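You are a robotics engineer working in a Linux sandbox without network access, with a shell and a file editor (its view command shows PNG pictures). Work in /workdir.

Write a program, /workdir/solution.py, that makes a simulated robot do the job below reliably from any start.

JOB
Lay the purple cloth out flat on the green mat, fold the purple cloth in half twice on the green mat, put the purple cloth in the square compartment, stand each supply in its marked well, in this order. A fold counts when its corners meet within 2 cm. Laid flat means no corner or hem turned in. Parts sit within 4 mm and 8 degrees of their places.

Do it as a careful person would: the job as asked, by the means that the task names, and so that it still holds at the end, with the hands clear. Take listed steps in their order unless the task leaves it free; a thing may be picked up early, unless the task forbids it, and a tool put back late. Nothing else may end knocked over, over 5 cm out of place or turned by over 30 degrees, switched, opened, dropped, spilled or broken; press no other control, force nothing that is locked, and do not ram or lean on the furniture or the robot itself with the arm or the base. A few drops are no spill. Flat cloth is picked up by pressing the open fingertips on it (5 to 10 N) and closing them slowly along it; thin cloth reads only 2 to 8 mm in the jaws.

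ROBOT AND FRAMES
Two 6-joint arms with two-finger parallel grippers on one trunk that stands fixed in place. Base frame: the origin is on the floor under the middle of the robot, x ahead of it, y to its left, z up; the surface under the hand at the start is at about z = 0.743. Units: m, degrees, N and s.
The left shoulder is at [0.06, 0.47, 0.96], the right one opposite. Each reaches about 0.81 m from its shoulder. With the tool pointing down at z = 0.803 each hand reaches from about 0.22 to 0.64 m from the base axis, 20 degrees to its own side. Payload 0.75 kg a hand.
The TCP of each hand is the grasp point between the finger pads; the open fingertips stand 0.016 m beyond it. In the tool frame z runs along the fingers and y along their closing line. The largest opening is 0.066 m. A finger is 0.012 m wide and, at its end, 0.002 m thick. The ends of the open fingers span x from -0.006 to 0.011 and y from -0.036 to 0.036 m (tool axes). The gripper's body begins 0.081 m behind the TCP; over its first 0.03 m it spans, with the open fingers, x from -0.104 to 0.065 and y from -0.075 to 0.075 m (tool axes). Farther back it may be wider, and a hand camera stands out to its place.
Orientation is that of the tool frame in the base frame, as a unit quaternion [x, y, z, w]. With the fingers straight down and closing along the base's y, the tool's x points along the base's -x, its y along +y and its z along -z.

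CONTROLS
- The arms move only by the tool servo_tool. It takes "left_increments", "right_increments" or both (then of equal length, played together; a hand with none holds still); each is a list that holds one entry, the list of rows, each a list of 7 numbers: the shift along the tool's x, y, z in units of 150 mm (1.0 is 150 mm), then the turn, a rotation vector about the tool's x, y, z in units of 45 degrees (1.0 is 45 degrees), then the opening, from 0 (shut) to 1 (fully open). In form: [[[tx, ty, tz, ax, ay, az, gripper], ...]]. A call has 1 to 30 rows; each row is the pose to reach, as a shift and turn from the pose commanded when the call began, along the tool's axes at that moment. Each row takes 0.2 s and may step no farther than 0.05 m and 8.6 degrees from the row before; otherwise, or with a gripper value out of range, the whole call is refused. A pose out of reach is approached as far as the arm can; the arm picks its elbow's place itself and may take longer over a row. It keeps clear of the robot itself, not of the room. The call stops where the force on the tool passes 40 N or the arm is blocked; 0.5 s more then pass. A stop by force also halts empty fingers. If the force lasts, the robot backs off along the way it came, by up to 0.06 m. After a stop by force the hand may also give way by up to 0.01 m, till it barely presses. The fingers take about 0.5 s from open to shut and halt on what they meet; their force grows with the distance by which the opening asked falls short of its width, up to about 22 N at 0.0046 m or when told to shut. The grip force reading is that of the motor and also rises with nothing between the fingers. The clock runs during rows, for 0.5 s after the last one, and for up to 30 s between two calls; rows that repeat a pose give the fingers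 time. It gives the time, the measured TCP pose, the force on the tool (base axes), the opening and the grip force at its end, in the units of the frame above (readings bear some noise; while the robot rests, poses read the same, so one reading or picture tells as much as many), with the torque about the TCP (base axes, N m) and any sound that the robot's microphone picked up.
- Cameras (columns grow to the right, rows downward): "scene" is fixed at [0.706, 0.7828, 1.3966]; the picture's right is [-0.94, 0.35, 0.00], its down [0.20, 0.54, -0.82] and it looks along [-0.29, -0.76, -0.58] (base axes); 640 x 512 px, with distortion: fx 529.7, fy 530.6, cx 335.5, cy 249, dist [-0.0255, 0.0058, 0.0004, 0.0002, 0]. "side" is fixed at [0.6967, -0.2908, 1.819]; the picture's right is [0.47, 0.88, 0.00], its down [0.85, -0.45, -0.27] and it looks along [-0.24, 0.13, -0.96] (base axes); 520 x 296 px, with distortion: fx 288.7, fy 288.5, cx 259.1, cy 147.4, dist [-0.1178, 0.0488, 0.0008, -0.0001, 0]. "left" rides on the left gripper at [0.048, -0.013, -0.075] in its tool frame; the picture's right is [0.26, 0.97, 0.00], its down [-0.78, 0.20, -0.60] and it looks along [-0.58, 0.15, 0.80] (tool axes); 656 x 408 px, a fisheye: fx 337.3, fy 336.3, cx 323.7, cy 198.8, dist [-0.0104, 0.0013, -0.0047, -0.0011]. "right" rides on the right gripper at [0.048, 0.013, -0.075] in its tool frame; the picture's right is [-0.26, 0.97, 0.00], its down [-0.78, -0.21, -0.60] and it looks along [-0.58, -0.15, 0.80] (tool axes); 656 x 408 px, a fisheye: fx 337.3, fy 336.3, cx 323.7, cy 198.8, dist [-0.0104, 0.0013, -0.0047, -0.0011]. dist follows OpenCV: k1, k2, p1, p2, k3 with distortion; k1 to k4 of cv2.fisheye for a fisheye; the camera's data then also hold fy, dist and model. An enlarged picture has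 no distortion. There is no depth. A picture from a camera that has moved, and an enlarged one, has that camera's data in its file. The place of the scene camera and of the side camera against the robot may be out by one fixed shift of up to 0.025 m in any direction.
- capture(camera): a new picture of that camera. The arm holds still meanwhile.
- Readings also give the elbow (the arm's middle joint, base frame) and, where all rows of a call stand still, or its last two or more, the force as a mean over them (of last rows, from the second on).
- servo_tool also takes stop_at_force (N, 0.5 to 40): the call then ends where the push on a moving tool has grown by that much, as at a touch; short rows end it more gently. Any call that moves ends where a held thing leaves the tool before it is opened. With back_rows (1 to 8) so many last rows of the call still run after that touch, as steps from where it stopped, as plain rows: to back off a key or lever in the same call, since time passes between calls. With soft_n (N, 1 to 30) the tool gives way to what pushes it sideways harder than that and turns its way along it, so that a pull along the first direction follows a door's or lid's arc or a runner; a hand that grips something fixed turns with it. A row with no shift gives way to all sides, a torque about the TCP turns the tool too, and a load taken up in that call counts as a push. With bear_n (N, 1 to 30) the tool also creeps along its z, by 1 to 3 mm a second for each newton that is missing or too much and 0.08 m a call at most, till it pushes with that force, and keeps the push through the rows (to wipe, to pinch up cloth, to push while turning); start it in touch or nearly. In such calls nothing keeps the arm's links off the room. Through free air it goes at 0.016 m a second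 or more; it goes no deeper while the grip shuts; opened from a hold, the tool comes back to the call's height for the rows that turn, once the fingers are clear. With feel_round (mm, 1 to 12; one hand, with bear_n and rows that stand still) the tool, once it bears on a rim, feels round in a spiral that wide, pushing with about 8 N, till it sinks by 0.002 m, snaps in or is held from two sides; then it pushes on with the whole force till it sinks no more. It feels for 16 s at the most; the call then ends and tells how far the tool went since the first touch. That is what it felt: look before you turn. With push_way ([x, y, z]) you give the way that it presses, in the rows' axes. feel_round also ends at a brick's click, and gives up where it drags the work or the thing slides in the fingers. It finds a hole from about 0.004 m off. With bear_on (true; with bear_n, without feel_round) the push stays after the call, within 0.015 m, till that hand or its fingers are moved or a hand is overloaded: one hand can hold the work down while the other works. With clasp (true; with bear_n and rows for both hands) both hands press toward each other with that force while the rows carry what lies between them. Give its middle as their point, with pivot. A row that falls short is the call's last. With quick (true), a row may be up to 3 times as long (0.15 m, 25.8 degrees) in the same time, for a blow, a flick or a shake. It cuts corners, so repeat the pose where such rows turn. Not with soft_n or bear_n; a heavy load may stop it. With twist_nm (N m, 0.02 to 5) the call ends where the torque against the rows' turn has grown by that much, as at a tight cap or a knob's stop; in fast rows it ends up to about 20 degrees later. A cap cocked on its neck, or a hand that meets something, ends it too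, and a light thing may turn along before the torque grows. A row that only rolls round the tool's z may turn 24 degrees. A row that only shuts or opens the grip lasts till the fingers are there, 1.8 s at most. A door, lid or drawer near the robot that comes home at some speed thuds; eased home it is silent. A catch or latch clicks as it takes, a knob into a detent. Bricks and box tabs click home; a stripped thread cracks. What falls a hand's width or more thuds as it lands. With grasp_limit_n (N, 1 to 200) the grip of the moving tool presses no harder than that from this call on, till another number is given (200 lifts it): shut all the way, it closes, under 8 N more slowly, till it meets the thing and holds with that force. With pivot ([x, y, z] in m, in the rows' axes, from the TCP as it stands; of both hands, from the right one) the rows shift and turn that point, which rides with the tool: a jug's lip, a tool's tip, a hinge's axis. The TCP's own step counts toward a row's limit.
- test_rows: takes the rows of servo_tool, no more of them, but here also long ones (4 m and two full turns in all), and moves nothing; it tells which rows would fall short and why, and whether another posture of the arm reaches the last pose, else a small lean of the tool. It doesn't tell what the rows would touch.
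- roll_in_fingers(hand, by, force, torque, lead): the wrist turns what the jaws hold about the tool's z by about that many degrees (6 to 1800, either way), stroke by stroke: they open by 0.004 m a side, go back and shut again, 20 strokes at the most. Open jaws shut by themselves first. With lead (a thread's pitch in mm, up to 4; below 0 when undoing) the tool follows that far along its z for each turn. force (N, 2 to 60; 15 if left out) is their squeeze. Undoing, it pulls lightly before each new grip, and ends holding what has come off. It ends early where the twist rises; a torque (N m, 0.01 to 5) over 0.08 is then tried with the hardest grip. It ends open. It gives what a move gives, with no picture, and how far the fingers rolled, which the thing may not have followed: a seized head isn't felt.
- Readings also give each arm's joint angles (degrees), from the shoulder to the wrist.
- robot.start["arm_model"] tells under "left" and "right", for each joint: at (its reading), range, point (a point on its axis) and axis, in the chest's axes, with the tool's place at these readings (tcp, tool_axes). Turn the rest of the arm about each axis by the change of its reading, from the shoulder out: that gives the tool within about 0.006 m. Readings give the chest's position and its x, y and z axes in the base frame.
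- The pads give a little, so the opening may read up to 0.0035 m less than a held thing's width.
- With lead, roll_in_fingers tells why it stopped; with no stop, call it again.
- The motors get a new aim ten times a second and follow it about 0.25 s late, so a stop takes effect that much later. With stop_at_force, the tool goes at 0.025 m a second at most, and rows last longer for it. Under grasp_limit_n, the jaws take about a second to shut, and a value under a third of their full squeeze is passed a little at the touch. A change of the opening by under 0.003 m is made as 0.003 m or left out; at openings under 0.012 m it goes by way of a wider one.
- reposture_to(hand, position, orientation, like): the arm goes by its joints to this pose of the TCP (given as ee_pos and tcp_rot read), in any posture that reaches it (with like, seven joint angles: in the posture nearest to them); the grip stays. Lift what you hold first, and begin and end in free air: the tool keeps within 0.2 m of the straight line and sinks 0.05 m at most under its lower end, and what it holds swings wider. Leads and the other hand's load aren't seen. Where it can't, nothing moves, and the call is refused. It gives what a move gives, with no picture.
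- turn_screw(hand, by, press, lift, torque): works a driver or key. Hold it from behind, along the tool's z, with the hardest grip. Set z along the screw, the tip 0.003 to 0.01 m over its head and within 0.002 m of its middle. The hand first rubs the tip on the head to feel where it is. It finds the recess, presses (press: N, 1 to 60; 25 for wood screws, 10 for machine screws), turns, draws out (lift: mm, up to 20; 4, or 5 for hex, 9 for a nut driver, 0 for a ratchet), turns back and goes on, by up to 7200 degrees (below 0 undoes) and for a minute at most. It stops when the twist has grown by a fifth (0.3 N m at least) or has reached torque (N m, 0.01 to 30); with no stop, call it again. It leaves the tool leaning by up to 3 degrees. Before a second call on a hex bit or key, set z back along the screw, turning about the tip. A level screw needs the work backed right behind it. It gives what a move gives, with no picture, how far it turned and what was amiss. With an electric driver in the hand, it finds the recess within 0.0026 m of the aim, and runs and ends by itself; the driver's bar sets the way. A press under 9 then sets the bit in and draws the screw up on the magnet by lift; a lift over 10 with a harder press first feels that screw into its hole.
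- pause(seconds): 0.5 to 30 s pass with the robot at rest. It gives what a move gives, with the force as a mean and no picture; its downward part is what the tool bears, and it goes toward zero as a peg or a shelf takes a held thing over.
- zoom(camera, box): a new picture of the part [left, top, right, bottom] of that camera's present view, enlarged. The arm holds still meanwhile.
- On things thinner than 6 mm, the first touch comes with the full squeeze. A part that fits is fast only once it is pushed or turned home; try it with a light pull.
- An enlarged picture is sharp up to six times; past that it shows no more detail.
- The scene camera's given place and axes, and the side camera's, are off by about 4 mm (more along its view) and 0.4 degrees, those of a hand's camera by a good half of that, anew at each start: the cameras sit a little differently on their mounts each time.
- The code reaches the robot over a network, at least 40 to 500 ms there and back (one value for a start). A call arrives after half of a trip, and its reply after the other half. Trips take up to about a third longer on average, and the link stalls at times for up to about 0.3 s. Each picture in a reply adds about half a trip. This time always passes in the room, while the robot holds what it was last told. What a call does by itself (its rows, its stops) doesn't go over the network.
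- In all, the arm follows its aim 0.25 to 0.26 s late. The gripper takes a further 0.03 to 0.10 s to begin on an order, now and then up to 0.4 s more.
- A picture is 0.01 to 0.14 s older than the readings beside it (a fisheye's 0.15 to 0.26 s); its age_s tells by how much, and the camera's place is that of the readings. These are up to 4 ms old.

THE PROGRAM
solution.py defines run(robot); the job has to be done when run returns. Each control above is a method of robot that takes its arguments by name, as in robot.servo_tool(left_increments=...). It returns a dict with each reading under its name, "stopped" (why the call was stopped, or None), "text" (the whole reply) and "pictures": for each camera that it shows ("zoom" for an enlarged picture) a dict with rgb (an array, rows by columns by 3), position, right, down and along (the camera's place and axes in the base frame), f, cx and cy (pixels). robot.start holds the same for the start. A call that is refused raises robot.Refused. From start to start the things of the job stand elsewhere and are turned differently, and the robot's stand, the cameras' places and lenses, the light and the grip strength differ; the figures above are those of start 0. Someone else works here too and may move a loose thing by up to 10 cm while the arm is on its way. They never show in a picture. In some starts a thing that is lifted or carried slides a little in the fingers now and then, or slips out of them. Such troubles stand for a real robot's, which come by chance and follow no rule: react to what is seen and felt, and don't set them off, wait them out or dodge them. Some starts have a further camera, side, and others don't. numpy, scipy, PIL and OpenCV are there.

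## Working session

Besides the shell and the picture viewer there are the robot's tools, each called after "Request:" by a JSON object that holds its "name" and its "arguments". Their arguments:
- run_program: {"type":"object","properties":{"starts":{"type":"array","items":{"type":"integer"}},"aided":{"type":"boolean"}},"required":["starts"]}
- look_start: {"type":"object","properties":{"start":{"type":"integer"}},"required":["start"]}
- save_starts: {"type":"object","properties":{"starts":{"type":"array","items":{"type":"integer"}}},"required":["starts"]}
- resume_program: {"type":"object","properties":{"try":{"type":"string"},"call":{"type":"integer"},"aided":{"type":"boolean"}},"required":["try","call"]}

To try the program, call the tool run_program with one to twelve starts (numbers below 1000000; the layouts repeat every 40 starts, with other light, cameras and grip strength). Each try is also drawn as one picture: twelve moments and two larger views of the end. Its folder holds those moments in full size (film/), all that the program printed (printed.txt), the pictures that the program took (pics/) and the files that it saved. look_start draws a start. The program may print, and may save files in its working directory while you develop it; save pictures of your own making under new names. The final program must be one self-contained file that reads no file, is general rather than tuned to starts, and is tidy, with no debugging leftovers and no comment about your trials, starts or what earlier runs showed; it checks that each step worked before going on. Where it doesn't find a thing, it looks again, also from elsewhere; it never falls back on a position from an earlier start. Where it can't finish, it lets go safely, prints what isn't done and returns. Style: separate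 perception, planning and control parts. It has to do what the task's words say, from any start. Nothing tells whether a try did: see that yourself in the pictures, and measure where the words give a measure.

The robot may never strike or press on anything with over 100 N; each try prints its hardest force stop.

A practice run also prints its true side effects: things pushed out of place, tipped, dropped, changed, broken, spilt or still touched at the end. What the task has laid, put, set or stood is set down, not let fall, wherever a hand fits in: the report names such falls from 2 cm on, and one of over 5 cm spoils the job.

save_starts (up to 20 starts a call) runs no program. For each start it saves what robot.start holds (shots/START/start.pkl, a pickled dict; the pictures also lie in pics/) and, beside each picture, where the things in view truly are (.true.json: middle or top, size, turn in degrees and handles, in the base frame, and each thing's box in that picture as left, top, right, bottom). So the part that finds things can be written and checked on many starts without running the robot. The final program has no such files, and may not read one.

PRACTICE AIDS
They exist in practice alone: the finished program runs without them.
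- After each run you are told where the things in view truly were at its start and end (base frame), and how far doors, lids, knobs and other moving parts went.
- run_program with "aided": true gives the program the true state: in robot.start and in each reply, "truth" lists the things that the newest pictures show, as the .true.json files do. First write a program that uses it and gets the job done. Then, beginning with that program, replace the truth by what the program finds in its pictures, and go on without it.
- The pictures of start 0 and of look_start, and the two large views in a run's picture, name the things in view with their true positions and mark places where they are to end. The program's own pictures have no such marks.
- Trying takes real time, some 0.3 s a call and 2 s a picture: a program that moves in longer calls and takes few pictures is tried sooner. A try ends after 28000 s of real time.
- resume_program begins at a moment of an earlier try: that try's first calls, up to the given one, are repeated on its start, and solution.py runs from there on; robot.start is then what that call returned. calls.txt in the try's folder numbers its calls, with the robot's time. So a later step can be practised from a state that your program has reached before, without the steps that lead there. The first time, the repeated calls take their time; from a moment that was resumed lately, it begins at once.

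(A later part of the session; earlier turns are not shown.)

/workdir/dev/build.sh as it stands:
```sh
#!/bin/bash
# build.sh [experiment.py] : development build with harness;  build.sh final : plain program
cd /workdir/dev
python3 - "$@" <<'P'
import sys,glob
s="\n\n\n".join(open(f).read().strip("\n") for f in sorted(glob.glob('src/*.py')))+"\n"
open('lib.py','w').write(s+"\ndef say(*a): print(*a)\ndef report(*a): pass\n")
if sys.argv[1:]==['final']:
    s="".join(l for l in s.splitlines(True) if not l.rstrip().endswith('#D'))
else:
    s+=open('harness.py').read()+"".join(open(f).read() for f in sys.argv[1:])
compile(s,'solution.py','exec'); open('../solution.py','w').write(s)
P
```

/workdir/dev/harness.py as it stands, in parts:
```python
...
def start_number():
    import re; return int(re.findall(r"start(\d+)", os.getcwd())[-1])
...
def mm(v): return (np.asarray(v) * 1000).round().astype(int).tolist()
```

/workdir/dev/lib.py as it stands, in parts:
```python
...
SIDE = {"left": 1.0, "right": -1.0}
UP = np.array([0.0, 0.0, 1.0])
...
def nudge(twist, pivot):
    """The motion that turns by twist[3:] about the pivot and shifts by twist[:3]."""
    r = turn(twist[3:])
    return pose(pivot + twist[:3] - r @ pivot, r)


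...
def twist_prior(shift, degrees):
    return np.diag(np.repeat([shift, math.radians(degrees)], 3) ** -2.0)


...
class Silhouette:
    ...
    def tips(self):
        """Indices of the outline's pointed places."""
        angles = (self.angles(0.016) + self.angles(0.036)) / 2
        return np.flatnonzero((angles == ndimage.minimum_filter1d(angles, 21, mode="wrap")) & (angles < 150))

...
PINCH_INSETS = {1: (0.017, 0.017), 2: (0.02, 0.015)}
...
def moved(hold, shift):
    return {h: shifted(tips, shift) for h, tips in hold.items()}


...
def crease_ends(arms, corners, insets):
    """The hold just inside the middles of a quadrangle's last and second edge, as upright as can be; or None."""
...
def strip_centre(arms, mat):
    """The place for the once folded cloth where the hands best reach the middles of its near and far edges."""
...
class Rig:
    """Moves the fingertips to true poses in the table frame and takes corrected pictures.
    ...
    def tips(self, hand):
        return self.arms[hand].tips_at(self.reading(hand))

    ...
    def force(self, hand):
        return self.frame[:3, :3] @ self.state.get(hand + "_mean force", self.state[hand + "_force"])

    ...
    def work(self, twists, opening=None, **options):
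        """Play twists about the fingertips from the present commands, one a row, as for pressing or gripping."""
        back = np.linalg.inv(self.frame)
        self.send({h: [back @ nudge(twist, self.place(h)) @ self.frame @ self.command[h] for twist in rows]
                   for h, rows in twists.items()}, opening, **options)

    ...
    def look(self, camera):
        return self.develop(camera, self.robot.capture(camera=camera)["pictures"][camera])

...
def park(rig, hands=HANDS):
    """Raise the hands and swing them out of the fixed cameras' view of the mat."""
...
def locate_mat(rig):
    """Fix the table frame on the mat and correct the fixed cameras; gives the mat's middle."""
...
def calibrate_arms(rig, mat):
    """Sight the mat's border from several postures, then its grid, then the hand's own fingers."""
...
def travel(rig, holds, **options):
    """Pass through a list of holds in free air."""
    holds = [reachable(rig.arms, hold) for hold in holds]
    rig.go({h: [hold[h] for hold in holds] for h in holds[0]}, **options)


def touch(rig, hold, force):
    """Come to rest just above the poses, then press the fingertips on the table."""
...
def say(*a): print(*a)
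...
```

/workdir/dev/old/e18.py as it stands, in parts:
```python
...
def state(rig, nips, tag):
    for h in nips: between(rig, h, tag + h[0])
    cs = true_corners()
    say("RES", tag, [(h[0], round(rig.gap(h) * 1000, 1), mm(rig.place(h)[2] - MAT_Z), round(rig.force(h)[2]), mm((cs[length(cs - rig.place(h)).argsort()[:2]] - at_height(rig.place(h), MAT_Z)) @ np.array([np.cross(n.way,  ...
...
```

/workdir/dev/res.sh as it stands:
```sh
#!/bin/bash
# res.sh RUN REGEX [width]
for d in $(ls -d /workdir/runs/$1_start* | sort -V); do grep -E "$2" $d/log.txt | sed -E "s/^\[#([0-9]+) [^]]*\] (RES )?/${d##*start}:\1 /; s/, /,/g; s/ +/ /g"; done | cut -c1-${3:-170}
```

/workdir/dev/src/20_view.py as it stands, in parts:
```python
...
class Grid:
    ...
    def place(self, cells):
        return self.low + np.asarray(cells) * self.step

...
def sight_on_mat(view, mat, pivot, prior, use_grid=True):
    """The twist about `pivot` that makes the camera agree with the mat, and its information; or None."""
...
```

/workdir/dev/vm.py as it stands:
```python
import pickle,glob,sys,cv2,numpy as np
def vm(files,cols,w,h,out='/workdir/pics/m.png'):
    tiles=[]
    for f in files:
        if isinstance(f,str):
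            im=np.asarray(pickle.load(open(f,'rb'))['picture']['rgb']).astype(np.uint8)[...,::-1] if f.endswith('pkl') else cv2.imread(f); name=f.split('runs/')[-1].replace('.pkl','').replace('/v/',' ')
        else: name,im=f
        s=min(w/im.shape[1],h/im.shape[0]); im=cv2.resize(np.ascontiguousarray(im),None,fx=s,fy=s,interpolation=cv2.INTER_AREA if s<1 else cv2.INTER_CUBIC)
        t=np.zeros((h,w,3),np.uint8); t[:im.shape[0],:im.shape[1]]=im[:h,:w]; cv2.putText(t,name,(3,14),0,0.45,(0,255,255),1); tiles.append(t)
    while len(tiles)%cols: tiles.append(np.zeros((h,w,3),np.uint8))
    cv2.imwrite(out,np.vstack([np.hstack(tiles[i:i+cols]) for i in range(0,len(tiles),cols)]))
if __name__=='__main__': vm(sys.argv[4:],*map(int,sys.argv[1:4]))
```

```bash
cd /workdir/dev; ./res.sh 036 "RES (pinch \(0.046|pinch \(0.05|pinch \(0.06)" 150; cat > /tmp/x.py <<'E'
import cv2,numpy as np
L=[(200,192),(201,133),(202,341),(203,113),(206,143),(210,140),(212,141),(211,239),(205,128),(206,353),(202,196),(209,318)]
ims=[]
for s,n in L:
    im=cv2.imread(f'/workdir/runs/036_start{s}/d_{n}_pinchleft.png')[70:270,200:460]
    im=cv2.resize(im,None,fx=1.6,fy=1.6,interpolation=cv2.INTER_CUBIC); cv2.putText(im,f'{s}:{n}',(5,20),0,0.6,(0,255,255),2); ims.append(im)
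cv2.imwrite('/workdir/pics/m.png',np.vstack([np.hstack(ims[i:i+4]) for i in (0,4,8)]))
E
python3 - < /tmp/x.py
```

```text
200:194 pinch (0.046,8.0,False) [2.5,3.4] [[-152,76],[-165,70],[144,90],[140,93]]
201:135 pinch (0.046,13.0,False) [2.2,3.1] [[-152,82],[-161,76],[148,87],[148,88]]
202:198 pinch (0.046,13.0,True) [8.8,4.0] [[-155,80],[-150,77],[146,84],[139,90]]
202:343 pinch (0.046,13.0,True) [2.2,3.5] [[-152,86],[-163,72],[158,82],[150,85]]
202:363 pinch (0.046,16.0,False) [4.0,3.7] [[-139,93],[-150,81],[149,90],[144,91]]
203:115 pinch (0.046,8.0,False) [2.9,3.8] [[-153,79],[-164,74],[149,88],[142,98]]
203:136 pinch (0.046,16.0,True) [3.8,3.5] [[-142,84],[-155,80],[142,84],[130,97]]
205:130 pinch (0.046,13.0,True) [3.4,4.2] [[-141,83],[-154,79],[142,73],[150,72]]
206:145 pinch (0.046,8.0,False) [2.4,2.0] [[-153,78],[-167,71],[143,88],[150,88]]
206:355 pinch (0.046,8.0,False) [4.8,3.7] [[-147,74],[-155,78],[143,68],[147,84]]
209:320 pinch (0.046,8.0,False) [3.2,3.0] [[-153,81],[-158,78],[131,72],[148,88]]
210:142 pinch (0.046,13.0,False) [2.5,3.3] [[-150,71],[-160,70],[145,90],[142,93]]
211:241 pinch (0.046,13.0,True) [2.3,3.5] [[-130,98],[-152,86],[148,85],[134,84]]
212:143 pinch (0.046,8.0,False) [2.7,5.0] [[-156,84],[-162,78],[156,80],[140,79]]
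212:166 pinch (0.046,16.0,True) [4.1,3.4] [[-141,83],[-149,76],[147,86],[128,84]]
```

View /workdir/pics/m.png

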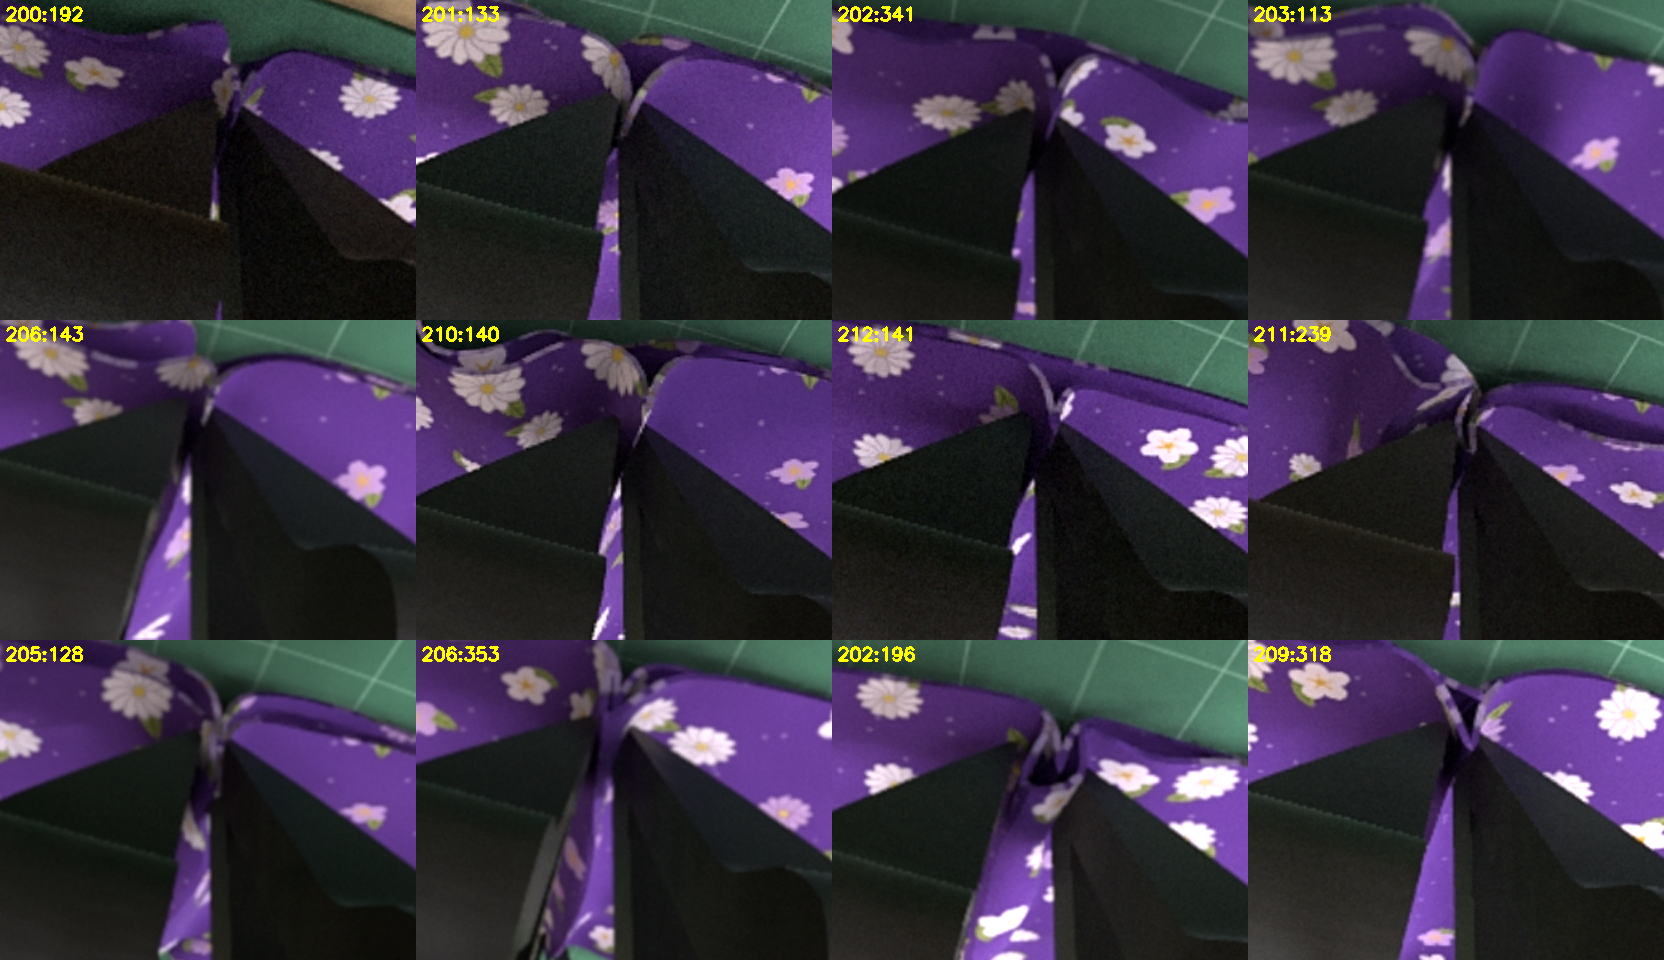

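```bash
cd /workdir/dev; for d in /workdir/runs/036_start*; do grep -E "  force|RES pinch" $d/log.txt | grep -B2 -E "RES pinch \(0.046" | grep -E "'l'|RES pinch \(0.046" | sed -E "s/^\[#([0-9]+) [^]]*\] +(RES )?/${d##*start}:\1 /; s/, /,/g; s/ +/ /g; s/array//g" | cut -c1-135; done
```

```text
200:189 force {'l': [0.3,-1.8,5.6],'r': [1.2,0.1,2.8]} [([ 0.1,-5.3,12.9]),([4.6,4.1,7.9])] level [-0.7,0.3]
200:194 pinch (0.046,8.0,False) [2.5,3.4] [[-152,76],[-165,70],[144,90],[140,93]]
201:130 force {'l': [-0.1,-2.2,5.4],'r': [-0.1,0.2,2.1]} [([ 2.8,-6.9,13.3]),([ 6.5, 6.7,12.5])] level [-1.6,0.8]
201:135 pinch (0.046,13.0,False) [2.2,3.1] [[-152,82],[-161,76],[148,87],[148,88]]
202:193 force {'l': [1.5,-4.1,4.7]} [([ 1.6,-4.9,16. ])] level [-1.3]
202:198 pinch (0.046,13.0,True) [8.8,4.0] [[-155,80],[-150,77],[146,84],[139,90]]
202:338 force {'l': [-0.2,-1.7,5.0]} [([ 2.4,-4.2,12.8])] level [-1.3]
202:343 pinch (0.046,13.0,True) [2.2,3.5] [[-152,86],[-163,72],[158,82],[150,85]]
202:357 force {'l': [0.1,-1.0,5.0],'r': [-0.2,1.0,1.7]} [([ 3.4,-8.4,15.4]),([ 3.7, 4.1,14.3])] level [-1.7,1.4]
202:363 pinch (0.046,16.0,False) [4.0,3.7] [[-139,93],[-150,81],[149,90],[144,91]]
203:110 force {'l': [0.2,-2.4,5.7],'r': [0.4,1.2,1.9]} [([ 3.5,-8.8,10.1]),([3.8,3.9,8.6])] level [-1.0,0.4]
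203:115 pinch (0.046,8.0,False) [2.9,3.8] [[-153,79],[-164,74],[149,88],[142,98]]
203:130 force {'l': [0.6,-2.8,5.9]} [([ 1. ,-3.9,16.4])] level [-1.1]
203:136 pinch (0.046,16.0,True) [3.8,3.5] [[-142,84],[-155,80],[142,84],[130,97]]
205:124 force {'l': [1.1,-1.9,6.2]} [([-0.1, 0.1,15.6])] level [-1.1]
205:130 pinch (0.046,13.0,True) [3.4,4.2] [[-141,83],[-154,79],[142,73],[150,72]]
206:140 force {'l': [-0.1,-2.5,5.0],'r': [-0.4,1.4,2.7]} [([ 1.6,-5.5,14.6]),([5. ,8.2,8.8])] level [-0.7,0.6]
206:145 pinch (0.046,8.0,False) [2.4,2.0] [[-153,78],[-167,71],[143,88],[150,88]]
206:349 force {'l': [0.3,-2.9,5.0],'r': [0.9,1.3,2.7]} [([ 0.9,-5.8,11.9]),([6.1,6.4,9.2])] level [-0.8,0.3]
206:355 pinch (0.046,8.0,False) [4.8,3.7] [[-147,74],[-155,78],[143,68],[147,84]]
209:315 force {'l': [1.0,-0.9,5.2],'r': [0.4,-0.2,2.3]} [([ 0.9,-0. , 8.4]),([5.3,6.3,8. ])] level [-0.3,0.5]
209:320 pinch (0.046,8.0,False) [3.2,3.0] [[-153,81],[-158,78],[131,72],[148,88]]
210:136 force {'l': [-0.3,-1.4,5.3],'r': [1.6,0.2,1.8]} [([ 1. ,-4.5,14.6]),([ 7.8, 6.8,11.7])] level [-1.0,0.7]
210:142 pinch (0.046,13.0,False) [2.5,3.3] [[-150,71],[-160,70],[145,90],[142,93]]
211:235 force {'l': [-0.3,-2.0,4.7]} [([ 0.9,-2.7,13.4])] level [-1.0]
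211:241 pinch (0.046,13.0,True) [2.3,3.5] [[-130,98],[-152,86],[148,85],[134,84]]
212:138 force {'l': [-1.1,-2.9,5.2],'r': [0.9,0.5,1.9]} [([ 1.8,-5.9,13.7]),([3.1,2.8,7.4])] level [-1.0,0.6]
212:143 pinch (0.046,8.0,False) [2.7,5.0] [[-156,84],[-162,78],[156,80],[140,79]]
212:161 force {'l': [0.7,-1.3,4.7]} [([ 2. ,-4.4,16.3])] level [-0.7]
212:166 pinch (0.046,16.0,True) [4.1,3.4] [[-141,83],[-149,76],[147,86],[128,84]]
```

```bash
cd /workdir/dev; cat src/70_calibrate*; grep -n "^def \|^class \|^[A-Z_]* =" src/20_view.py; sed -n '/^def finger/,/^def [a-eg-z]/p' src/20_view.py | head -70
```

```text
# ======================================================================================
# Control: calibration on the mat
# ======================================================================================

# Fingertip poses for sighting the mat: ahead of its middle, outward, up, yaw toward the inside, tilt.
SIGHTING_POSES = ((-0.10, 0.17, 0.20, 25, 0), (-0.10, 0.15, 0.09, 10, 0), (0.06, 0.17, 0.09, 85, 0),
                  (0.02, 0.13, 0.06, 50, 30), (-0.09, 0.17, 0.07, 75, 10))


def locate_mat(rig):
    """Fix the table frame on the mat and correct the fixed cameras; gives the mat's middle."""
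    for camera in rig.fixed * 2:
        found = find_mat(rig.look(camera))
        if found:
            break
    else:
        raise Setback("the green mat was not found")
    mat, yaw = found
    rig.set_frame(nudge(np.array([0, 0, 0, 0, 0, -math.radians(yaw)]), mat))
    for camera in rig.fixed:
        view = rig.look_at(camera, at_height(box_corners(mat, MAT_HALF + 0.03), MAT_Z))
        sighting = sight_on_mat(view, mat, view.eye, twist_prior(0.03, 1.0))
        if sighting:
            rig.camera_fix[camera] = nudge(sighting[0], view.eye)
    return mat


def refine_arm(arm, view, reading, mat, use_grid=True):
    """Let the mat in a hand's picture refine that arm's model; False if the mat was not made out."""
    view.pose = arm.correction(reading) @ view.nominal
    sighting = sight_on_mat(view, mat, reading[:3, 3], arm.certainty(reading), use_grid)
    if sighting:
        arm.learn(reading, *sighting)
        view.pose = arm.correction(reading) @ view.nominal
    return bool(sighting)


def calibrate_arms(rig, mat):
    """Sight the mat's border from several postures, then its grid, then the hand's own fingers."""
    shots = {h: [] for h in HANDS}
    for count, (ahead, outward, up, yaw, tilt) in enumerate(SIGHTING_POSES * 2):
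        if count >= len(SIGHTING_POSES) and min(map(len, shots.values())) >= 4:
            break
        rig.go({h: [rig.arms[h].reaching(mat + [ahead, outward * SIDE[h], up], -yaw * SIDE[h], tilt)] for h in HANDS},
               opening=(0.06, 0.04)[count % 2], rest=True)
        for h in HANDS:
            view = rig.look(h)
            if refine_arm(rig.arms[h], view, rig.reading(h), mat, use_grid=False):
                shots[h].append((view, rig.reading(h), rig.gap(h)))
    for h, arm in rig.arms.items():
        if sum(refine_arm(arm, view, reading, mat) for view, reading, _ in shots[h]) < 2:
            raise Setback(f"the {h} hand's camera could not make out the mat")
        for view, reading, _ in shots[h]:  #D
            view.pose = arm.correction(reading) @ view.nominal  #D
            q = sight_on_mat(view, mat, reading[:3, 3], arm.certainty(reading))  #D
            if q is None or length(q[0][:3]) > 0.0006: say("CAL", h, q and q[0] * [1000, 1000, 1000, 57, 57, 57])  #D
        for view, _, _ in shots[h]:
            view.pose = view.nominal
        arm.tip = pose(TIP - camera_seat(shots[h]))
        say("seat", h, (TIP - arm.tip[:3, 3]) * 1000, "droop", np.degrees(rig.droop[h]).round(2))  #D
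5:MAT_COLOUR = np.array([69.0, 110.0, 88.0])
8:def blur(image, sigma):
12:def disc(radius):
17:def morph(mask, operation, radius):
21:def outlines(mask):
26:def sample(image, pixels, outside=None):
32:def snap(image, pixels, normals, reach):
45:class View:
110:def meet_plane(eye, rays, z):
114:class Grid:
135:TIP = np.array([0.0033, 0.0, 0.017])
136:FINGER_EDGES = np.array([[[0.0110, 0.0098, 0.0017], [0.0087, 0.0034, 0.0143]],
141:def mat_mask(view):
149:def colour_gain(view):
155:def find_mat(view):
166:def mat_border(view, mask):
179:def mat_lines(view, mask):
195:def sight_on_mat(view, mat, pivot, prior, use_grid=True):
231:def camera_seat(shots):
```

```bash
cd /workdir/dev; sed -n 195,230p src/20_view.py; cat > e28.py <<'E'
DEADLINE = 600
def seen_level(rig, h, mat):
    view = rig.look(h); s = sight_on_mat(view, mat, rig.place(h), twist_prior(0.003, 1.5))
    if not s: return None
    t = nudge(s[0], rig.place(h)) @ rig.tips(h)
    return round(float(t[2, 1]) * 57.3, 2), mm(t[:3, 3] - rig.place(h))
def experiment(robot):
    n = start_number()
    rig = Rig(robot); park(rig); SPY.mat = mat = locate_mat(rig); calibrate_arms(rig, mat); park(rig)
    c = strip_centre(rig.arms, mat)
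    quad = c[:2] + np.array([[-1, 1], [-1, -1], [1, -1], [1, 1]]) * [0.0825, 0.165]
    hold = crease_ends(rig.arms, np.roll(quad, -1, 0), PINCH_INSETS[2])
    travel(rig, [moved(hold, UP * 0.09), moved(hold, UP * 0.02)], opening=0.046, rest=True)
    def note(tag):
        for h in hold:
            tq = rig.frame[:3, :3] @ rig.state[h + "_ft_torque"]; f = rig.force(h)
            say("RES", h[0], tag, "read", round(float(rig.tips(h)[2, 1]) * 57.3, 2), "seen", seen_level(rig, h, mat), "tq", round(tq[0], 2), "F", f.round().astype(int).tolist(), mm(rig.place(h) - hold[h][:3, 3]))
    note("free")
    touch(rig, hold, (8.0, 16.0)[n % 2]); note("touch")
    total = 0
    for step in (1, 1, 1, 1, 1, -2, -2):
        total += step
        rig.work({h: [np.append(np.zeros(3), np.cross(rig.tips(h)[:3, 1], UP) * math.radians(step) * SIDE[h])] * 3 for h in hold}); note(total)
    park(rig)
E
./build.sh common.py e28.py
```

```text
def sight_on_mat(view, mat, pivot, prior, use_grid=True):
    """The twist about `pivot` that makes the camera agree with the mat, and its information; or None."""
    mask = mat_mask(view)

    def hits(rays, twist):
        move = nudge(twist, pivot)
        return (meet_plane(carry(move, view.eye), rays @ move[:3, :3].T, MAT_Z) - mat)[:, :2]

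    def usable(pixels, coarsest):
        rays = view.rays(pixels)
        grain = (view.eye[2] - MAT_Z) / np.minimum(rays[:, 2], -0.02) ** 2 / view.focal[0]
        return rays[grain < coarsest], grain[grain < coarsest]

    border, border_grain = usable(mat_border(view, mask), 0.005)
    lines, line_grain = usable(mat_lines(view, mask), 0.0016)
    if len(border) < 40:
        return None

    def off_border(twist):
        return (np.abs(hits(border, twist)) - MAT_HALF).max(1) / border_grain

    def off_lines(twist):
        d = wrap(hits(lines, twist), MAT_CELL)
        return np.where(np.abs(d[:, 0]) < np.abs(d[:, 1]), d[:, 0], d[:, 1]) / line_grain

    def off_both(twist):
        return np.concatenate([0.5 * off_border(twist), off_lines(twist)])

    twist, information, _ = robust_fit(lambda t: 0.3 * off_border(t), prior, (12, 6, 3, 1, 0.5, 0.3))
    if use_grid and len(lines) > 150:
        fine, fine_information, _ = robust_fit(off_both, prior, (4, 2, 1, 0.7, 0.7), twist)
        if np.median(np.abs(off_lines(fine))) < 0.7 and np.percentile(np.abs(off_border(fine)), 85) < 2.5:
            return fine, fine_information
    return (twist, information * 0.1) if np.median(np.abs(off_border(twist))) < 1.0 else None
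```

Request:
{"name": "run_program", "arguments": {"starts": [241,242,243,244], "aided": true}}

```text
start 241: the program ran to its end; ended at 51 s after 54 calls; force stops 0; side effects: none; picture: runs/037_start241/film.png
truly, at the start (base frame, m): purple cloth middle [0.511, 0.307, 0.759], its own corners [[0.429, 0.35, 0.741], [0.479, 0.272, 0.741], [0.472, 0.205, 0.741], [0.633, 0.333, 0.743]], 22% lying open; green mat top [0.425, -0.04, 0.743], turned -90.0 degrees; square compartment top [0.452, -0.395, 0.745], turned -90.0 degrees; small foam ball middle [0.295, 0.341, 0.762], turned 97.0 degrees; small glue pot middle [0.466, 0.414, 0.761], turned -123.0 degrees; blue pin tube middle [0.356, 0.336, 0.764], turned 62.0 degrees; red ribbon roll middle [0.268, 0.268, 0.755], turned 174.0 degrees; gold thread bobbin middle [0.28, 0.205, 0.76], turned 173.0 degrees
truly, at the end (base frame, m): purple cloth middle [0.511, 0.307, 0.759], its own corners [[0.429, 0.35, 0.741], [0.479, 0.272, 0.741], [0.472, 0.205, 0.741], [0.633, 0.333, 0.743]], 22% lying open; green mat top [0.425, -0.04, 0.743], turned -90.0 degrees; square compartment top [0.452, -0.395, 0.745], turned -90.0 degrees; small foam ball middle [0.295, 0.341, 0.762], turned 97.0 degrees; small glue pot middle [0.466, 0.414, 0.761], turned -123.0 degrees; blue pin tube middle [0.356, 0.336, 0.764], turned 62.0 degrees; red ribbon roll middle [0.268, 0.268, 0.755], turned 174.0 degrees; gold thread bobbin middle [0.28, 0.205, 0.76], turned 173.0 degrees; wooden kit case middle [0.41, -0.395, 0.752], turned -90.0 degrees

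start 242: the program ran to its end; ended at 51 s after 52 calls; force stops 0; side effects: none; picture: runs/037_start242/film.png
truly, at the start (base frame, m): purple cloth middle [0.493, 0.319, 0.762], its own corners [[0.431, 0.41, 0.741], [0.456, 0.295, 0.741], [0.454, 0.218, 0.741], [0.588, 0.375, 0.741]], 21% lying open; green mat top [0.425, -0.04, 0.743], turned -90.0 degrees; square compartment top [0.452, -0.395, 0.745], turned -90.0 degrees; small foam ball middle [0.318, 0.416, 0.762], turned -176.0 degrees; small glue pot middle [0.283, 0.287, 0.761], turned -179.0 degrees; blue pin tube middle [0.38, 0.317, 0.764], turned 25.0 degrees; red ribbon roll middle [0.393, 0.388, 0.755], turned -64.0 degrees; gold thread bobbin middle [0.263, 0.233, 0.76], turned 78.0 degrees; wooden kit case middle [0.41, -0.395, 0.752], turned -90.0 degrees
truly, at the end (base frame, m): purple cloth middle [0.493, 0.319, 0.762], its own corners [[0.431, 0.41, 0.741], [0.456, 0.295, 0.741], [0.454, 0.218, 0.741], [0.588, 0.375, 0.741]], 21% lying open; green mat top [0.425, -0.04, 0.743], turned -90.0 degrees; square compartment top [0.452, -0.395, 0.745], turned -90.0 degrees; small foam ball middle [0.318, 0.416, 0.762], turned -176.0 degrees; small glue pot middle [0.283, 0.287, 0.761], turned -179.0 degrees; blue pin tube middle [0.38, 0.317, 0.764], turned 25.0 degrees; red ribbon roll middle [0.393, 0.388, 0.755], turned -64.0 degrees; gold thread bobbin middle [0.263, 0.233, 0.76], turned 78.0 degrees; wooden kit case middle [0.41, -0.395, 0.752], turned -90.0 degrees

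start 243: the program ran to its end; ended at 49 s after 55 calls; force stops 0; side effects: none; picture: runs/037_start243/film.png
truly, at the start (base frame, m): purple cloth middle [0.518, 0.305, 0.76], its own corners [[0.438, 0.366, 0.741], [0.491, 0.267, 0.741], [0.502, 0.184, 0.741], [0.623, 0.32, 0.742]], 21% lying open; green mat top [0.425, -0.04, 0.743], turned -90.0 degrees; square compartment top [0.452, -0.395, 0.745], turned -90.0 degrees; small foam ball middle [0.309, 0.388, 0.762], turned 131.0 degrees; small glue pot middle [0.326, 0.229, 0.761], turned -176.0 degrees; blue pin tube middle [0.395, 0.439, 0.764], turned -85.0 degrees; red ribbon roll middle [0.321, 0.311, 0.755], turned -90.0 degrees; gold thread bobbin middle [0.375, 0.328, 0.76], turned -111.0 degrees
truly, at the end (base frame, m): purple cloth middle [0.518, 0.305, 0.76], its own corners [[0.438, 0.366, 0.741], [0.491, 0.267, 0.741], [0.502, 0.184, 0.741], [0.623, 0.32, 0.742]], 21% lying open; green mat top [0.425, -0.04, 0.743], turned -90.0 degrees; square compartment top [0.452, -0.395, 0.745], turned -90.0 degrees; small foam ball middle [0.309, 0.388, 0.762], turned 131.0 degrees; small glue pot middle [0.326, 0.229, 0.761], turned -176.0 degrees; blue pin tube middle [0.395, 0.439, 0.764], turned -85.0 degrees; red ribbon roll middle [0.321, 0.311, 0.755], turned -90.0 degrees; gold thread bobbin middle [0.375, 0.328, 0.76], turned -111.0 degrees; wooden kit case middle [0.41, -0.395, 0.752], turned -90.0 degrees

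start 244: the program ran to its end; ended at 55 s after 50 calls; force stops 0; side effects: none; picture: runs/037_start244/film.png
truly, at the start (base frame, m): purple cloth middle [0.533, 0.323, 0.762], its own corners [[0.449, 0.377, 0.741], [0.502, 0.286, 0.741], [0.503, 0.214, 0.741], [0.653, 0.369, 0.743]], 21% lying open; green mat top [0.475, -0.04, 0.743], turned -90.0 degrees; square compartment top [0.502, -0.395, 0.745], turned -90.0 degrees; small foam ball middle [0.43, 0.313, 0.762], turned -84.0 degrees; small glue pot middle [0.328, 0.225, 0.761], turned -143.0 degrees; blue pin tube middle [0.412, 0.246, 0.764], turned 143.0 degrees; red ribbon roll middle [0.308, 0.42, 0.755], turned -12.0 degrees; gold thread bobbin middle [0.37, 0.315, 0.76], turned 8.0 degrees
truly, at the end (base frame, m): purple cloth middle [0.533, 0.323, 0.762], its own corners [[0.449, 0.377, 0.741], [0.502, 0.286, 0.741], [0.503, 0.214, 0.741], [0.653, 0.369, 0.743]], 21% lying open; green mat top [0.475, -0.04, 0.743], turned -90.0 degrees; square compartment top [0.502, -0.395, 0.745], turned -90.0 degrees; small foam ball middle [0.43, 0.313, 0.762], turned -84.0 degrees; small glue pot middle [0.328, 0.225, 0.761], turned -143.0 degrees; blue pin tube middle [0.412, 0.246, 0.764], turned 143.0 degrees; red ribbon roll middle [0.308, 0.42, 0.755], turned -12.0 degrees; gold thread bobbin middle [0.37, 0.315, 0.76], turned 8.0 degrees; wooden kit case middle [0.46, -0.395, 0.752], turned -90.0 degrees
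```

```bash
cd /workdir/dev; ./res.sh 037 "RES l " 110; ./res.sh 037 "RES r " 110 | head -18
```

```text
241:22 l free read 0.35 seen (0.41,[0,1,0]) tq -0.03 F [-1,2,-1] [1,-1,16]
241:31 l touch read -1.72 seen None tq 0.51 F [3,-6,15] [-1,0,3]
241:34 l 1 read -0.91 seen None tq 0.0 F [1,2,9] [-1,1,3]
241:37 l 2 read -0.3 seen None tq -0.03 F [1,3,10] [-1,1,3]
241:40 l 3 read 0.5 seen None tq -0.36 F [1,3,8] [-1,2,3]
241:43 l 4 read 1.29 seen None tq -0.41 F [0,3,9] [-1,2,3]
241:46 l 5 read 2.32 seen None tq -0.42 F [1,3,9] [-1,2,4]
241:49 l 3 read 0.93 seen None tq -0.23 F [4,-6,14] [-1,1,3]
241:52 l 1 read -0.39 seen None tq 0.51 F [3,-6,15] [-1,1,3]
242:23 l free read 0.54 seen None tq -0.1 F [0,1,-1] [2,1,14]
242:29 l touch read -0.42 seen None tq 0.47 F [1,-4,12] [-3,0,3]
242:32 l 1 read -0.11 seen None tq -0.04 F [-2,7,5] [-3,0,3]
242:35 l 2 read 0.73 seen None tq -0.24 F [-3,8,5] [-3,1,3]
242:38 l 3 read 1.74 seen None tq -0.22 F [-2,8,5] [-3,1,3]
242:41 l 4 read 2.88 seen None tq -0.27 F [-2,7,5] [-3,1,4]
242:44 l 5 read 3.73 seen None tq -0.23 F [-2,7,6] [-3,1,4]
242:47 l 3 read 2.28 seen None tq -0.11 F [1,-3,12] [-3,0,3]
242:50 l 1 read 0.42 seen None tq -0.07 F [0,-3,12] [-2,0,2]
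243:23 l free read 0.99 seen None tq 0.13 F [0,1,-1] [-3,-1,14]
243:32 l touch read -1.38 seen None tq 0.62 F [0,-5,15] [-1,2,3]
243:35 l 1 read -1.04 seen None tq 0.0 F [-1,5,9] [-1,2,3]
243:38 l 2 read 0.01 seen None tq -0.26 F [-2,8,10] [-1,2,3]
243:41 l 3 read 0.61 seen None tq -0.39 F [-2,8,9] [-1,2,3]
243:44 l 4 read 1.55 seen None tq -0.34 F [-2,7,10] [-1,2,4]
243:47 l 5 read 2.29 seen None tq -0.35 F [-1,7,9] [-1,2,4]
243:50 l 3 read 1.08 seen None tq -0.14 F [2,-5,14] [-1,2,3]
243:53 l 1 read -0.46 seen None tq 0.51 F [3,-8,13] [-1,1,3]
244:22 l free read 0.49 seen (0.31,[1,-1,-1]) tq -0.05 F [1,-1,-1] [0,0,14]
244:27 l touch read -0.33 seen (-0.35,[0,0,-1]) tq 0.28 F [2,-5,7] [-2,0,3]
244:30 l 1 read 0.33 seen (0.35,[0,0,-1]) tq 0.01 F [-2,7,3] [-2,1,3]
244:33 l 2 read 1.08 seen (1.06,[0,0,-1]) tq -0.2 F [-3,9,4] [-2,1,3]
244:36 l 3 read 2.38 seen (2.37,[0,0,-1]) tq -0.23 F [-3,10,4] [-2,1,4]
244:39 l 4 read 3.12 seen (3.12,[1,0,-1]) tq -0.22 F [-3,10,4] [-2,1,4]
244:42 l 5 read 3.93 seen (3.91,[1,0,-1]) tq -0.24 F [-3,11,5] [-2,1,5]
244:45 l 3 read 2.55 seen (2.54,[0,0,0]) tq -0.06 F [1,-4,10] [-2,0,4]
244:48 l 1 read 0.81 seen (0.8,[0,0,-1]) tq -0.04 F [0,-4,10] [-2,1,3]
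241:23 r free read -0.56 seen (-0.56,[0,0,0]) tq -0.08 F [7,7,-1] [2,1,21]
241:32 r touch read 1.65 seen (1.66,[0,0,0]) tq -0.48 F [7,8,14] [0,0,1]
241:35 r 1 read 1.43 seen (1.41,[0,0,0]) tq -0.11 F [-1,1,11] [0,0,1]
241:38 r 2 read 0.76 seen (0.74,[0,0,0]) tq 0.04 F [-5,-3,9] [-1,-1,1]
241:41 r 3 read -0.53 seen (-0.53,[0,0,0]) tq 0.38 F [-6,-5,9] [-1,-1,1]
241:44 r 4 read -1.44 seen (-1.46,[0,-1,0]) tq 0.39 F [-1,0,12] [-1,-1,1]
241:47 r 5 read -2.35 seen (-2.37,[0,0,0]) tq 0.39 F [-7,-5,10] [0,-2,2]
241:50 r 3 read -1.1 seen (-1.12,[0,0,0]) tq 0.23 F [7,7,14] [0,-1,1]
241:53 r 1 read 0.75 seen (0.71,[0,0,0]) tq -0.45 F [7,8,13] [0,-1,1]
242:24 r free read 0.07 seen (0.07,[0,-1,0]) tq 0.05 F [-4,-4,0] [2,-1,27]
242:30 r touch read 0.18 seen (0.2,[0,0,0]) tq 0.1 F [5,3,10] [-1,0,1]
242:33 r 1 read -0.4 seen (-0.39,[0,-1,0]) tq 0.21 F [-8,-8,4] [-1,-1,1]
242:36 r 2 read -1.42 seen (-1.42,[0,0,0]) tq 0.23 F [-8,-9,5] [-1,-1,1]
242:39 r 3 read -2.45 seen (-2.45,[0,-1,0]) tq 0.24 F [-9,-9,6] [0,0,2]
242:42 r 4 read -3.25 seen (-3.25,[0,0,0]) tq 0.27 F [-9,-9,6] [-1,0,2]
242:45 r 5 read -4.27 seen (-4.29,[0,-1,0]) tq 0.21 F [-8,-8,5] [-1,0,2]
242:48 r 3 read -2.68 seen (-2.69,[0,-1,0]) tq 0.09 F [5,3,12] [-1,0,1]
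242:51 r 1 read -0.73 seen (-0.76,[0,0,0]) tq 0.1 F [6,5,11] [-1,0,1]
```

```bash
cd /workdir/dev; ./res.sh 036 "RES ([0-9]+ after|outward True|  smoothed|  shear|squared|fold1|fold2|SETBACK)|CHECKPOINT flat" 140 | sed -E 's/ corners.*//; s/ open [0-9.]+( [0-9]+ \[[-0-9,]+\])?//' | grep -E "^(200|202|204|209|211):" | cut -c1-105
```

```text
200:36 0 after trail: area 0.35
200:59 1 after hem: area 0.72
200:79 2 after hem: area 0.72
200:98 3 after hem: area 0.87
200:120 smoothed 0 [[2,4,7,8],[11,5,4,3]] [299,295,325,284] shear -4 12
200:129 smoothed 1 [[4,1,6,6],[2,8,3,3]] [296,325,334,337] shear 15 25
200:138 outward True
200:144 4 after hem: area 1.00
200:151 smoothed 0 [[5,5,3,9],[3,3,8,2]] [335,330,324,331] shear 8 13
200:161 smoothed 1 [[4,2,4,4],[2,3,3,2]] [338,333,330,334] shear 5 8
200:161 CHECKPOINT flat
200:182 fold1 [340,167,337,165]
200:210 fold2 [234,226,161,160]
200:214 0 after trail: area 0.31
200:229 1 after trail: area 0.33
200:242 2 after trail: area 0.38
200:270 3 after hem: area 0.60
200:288 4 after hem: area 0.62
200:307 5 after skew: area 0.52
200:324 6 after skew: area 0.52
200:345 7 after hem: area 0.36
202:37 0 after trail: area 0.48
202:56 1 after trail: area 0.49
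202:74 2 after trail: area 0.49
202:93 3 after hem: area 0.81
202:111 4 after hem: area 0.80
202:135 5 after hem: area 1.04
202:145 smoothed 0 [[1,2,4,4],[2,3,2,4]] [337,335,332,335] shear -6 -7
202:155 smoothed 1 [[1,2,3,4],[2,2,3,3]] [337,334,334,336] shear -4 -5
202:155 CHECKPOINT flat
202:179 fold1 [341,167,340,167]
202:215 fold2 [216,208,160,170]
202:219 0 after trail: area 0.31
202:237 1 after trail: area 0.31
202:254 2 after trail: area 0.37
202:268 3 after trail: area 0.37
202:290 4 after hem: area 1.04
202:300 smoothed 0 [[0,5,5,3],[2,2,2,2]] [336,334,336,336] shear -3 -3
202:300 CHECKPOINT flat
202:327 fold1 [342,167,336,167]
204:37 0 after trail: area 0.33
204:55 1 after skew: area 0.41
204:76 2 after hem: area 0.81
204:98 3 after hem: area 0.82
204:120 4 after hem: area 0.82
204:142 5 after hem: area 0.82
204:163 6 after hem: area 0.81
204:171 outward True
204:178 7 after hem: area 0.76
204:201 8 after hem: area 0.82
204:217 9 after hem: area 0.82
204:239 10 after hem: area 0.83
204:248 outward True
204:255 11 after hem: area 0.83
204:264 outward True
204:270 12 after hem: area 0.82
204:279 outward True
204:285 13 after hem: area 0.81
204:299 outward True
204:307 14 after hem: area 0.81
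204:319 outward True
204:325 15 after hem: area 0.80
204:344 16 after hem: area 1.03
209:37 0 after trail: area 0.43
209:57 1 after hem: area 0.67
209:77 2 after hem: area 0.72
209:96 3 after hem: area 0.84
209:106 outward True
209:112 4 after hem: area 1.01
209:126 smoothed 0 [[3,2,6,15],[2,2,3,3]] [338,333,327,329] shear 2 19
209:136 smoothed 1 [[3,2,6,15],[2,3,3,3]] [338,337,331,332] shear 2 19
209:149 outward True
209:155 5 after hem: area 0.99
209:163 smoothed 0 [[6,3,5,9],[2,2,3,4]] [341,323,318,328] shear 5 17
209:172 smoothed 1 [[3,2,8,11],[2,2,2,2]] [339,335,330,333] shear 3 12
209:181 smoothed 2 [[3,3,8,11],[2,3,3,2]] [339,333,329,331] shear 1 11
209:190 smoothed 3 [[3,2,6,10],[2,2,3,2]] [338,336,332,332] shear 3 14
209:201 outward True
209:207 6 after hem: area 1.01
209:216 smoothed 0 [[5,4,5,9],[3,2,3,2]] [340,333,323,329] shear 5 18
209:226 smoothed 1 [[3,3,5,10],[2,2,2,2]] [339,337,331,333] shear 3 15
209:233 smoothed 2 [[4,3,6,12],[2,2,3,3]] [339,337,329,331] shear 5 17
209:243 smoothed 3 [[4,3,6,12],[2,2,2,3]] [339,337,332,333] shear 3 16
209:256 outward True
209:262 7 after hem: area 1.02
209:271 smoothed 0 [[4,4,6,12],[2,2,4,3]] [340,333,325,329] shear 5 19
209:281 smoothed 1 [[4,2,6,11],[2,2,3,2]] [340,336,330,332] shear 4 16
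209:281 CHECKPOINT flat
209:307 fold1 [341,170,334,167]
211:37 0 after trail: area 0.51
211:52 1 after skew: area 0.65
211:67 2 after skew: area 0.68
211:83 3 after skew: area 0.68
211:103 4 after hem: area 0.34
211:120 5 after trail: area 0.37
211:143 6 after hem: area 0.80
211:164 7 after hem: area 1.01
211:177 outward True
211:183 8 after hem: area 1.01
211:198 smoothed 0 [[3,6,3,1],[5,2,5,4]] [338,327,329,329] shear -4 -4
211:198 CHECKPOINT flat
211:224 fold1 [338,170,336,167]
211:258 fold2 [211,223,211,223]
211:262 0 after trail: area 0.32
211:277 1 after trail: area 0.43
211:290 2 after trail: area 0.31
211:306 3 after trail: area 0.37
```

```bash
cd /workdir/dev; python3 vm.py 7 260 260 $(ls /workdir/runs/036_start204*/d_*_{hem,skew,trail}.png 2>/dev/null | sort | sed -n 3,16p) $(ls /workdir/runs/036_start209*/d_*_{hem,smooth0,flat}.png | sort | sed -n 5,11p) $(ls /workdir/runs/036_start200*/d_*_{hem,skew,trail}.png 2>/dev/null| sort | sed -n '2,4p;9,12p') && echo ok
```

```text
ok
```

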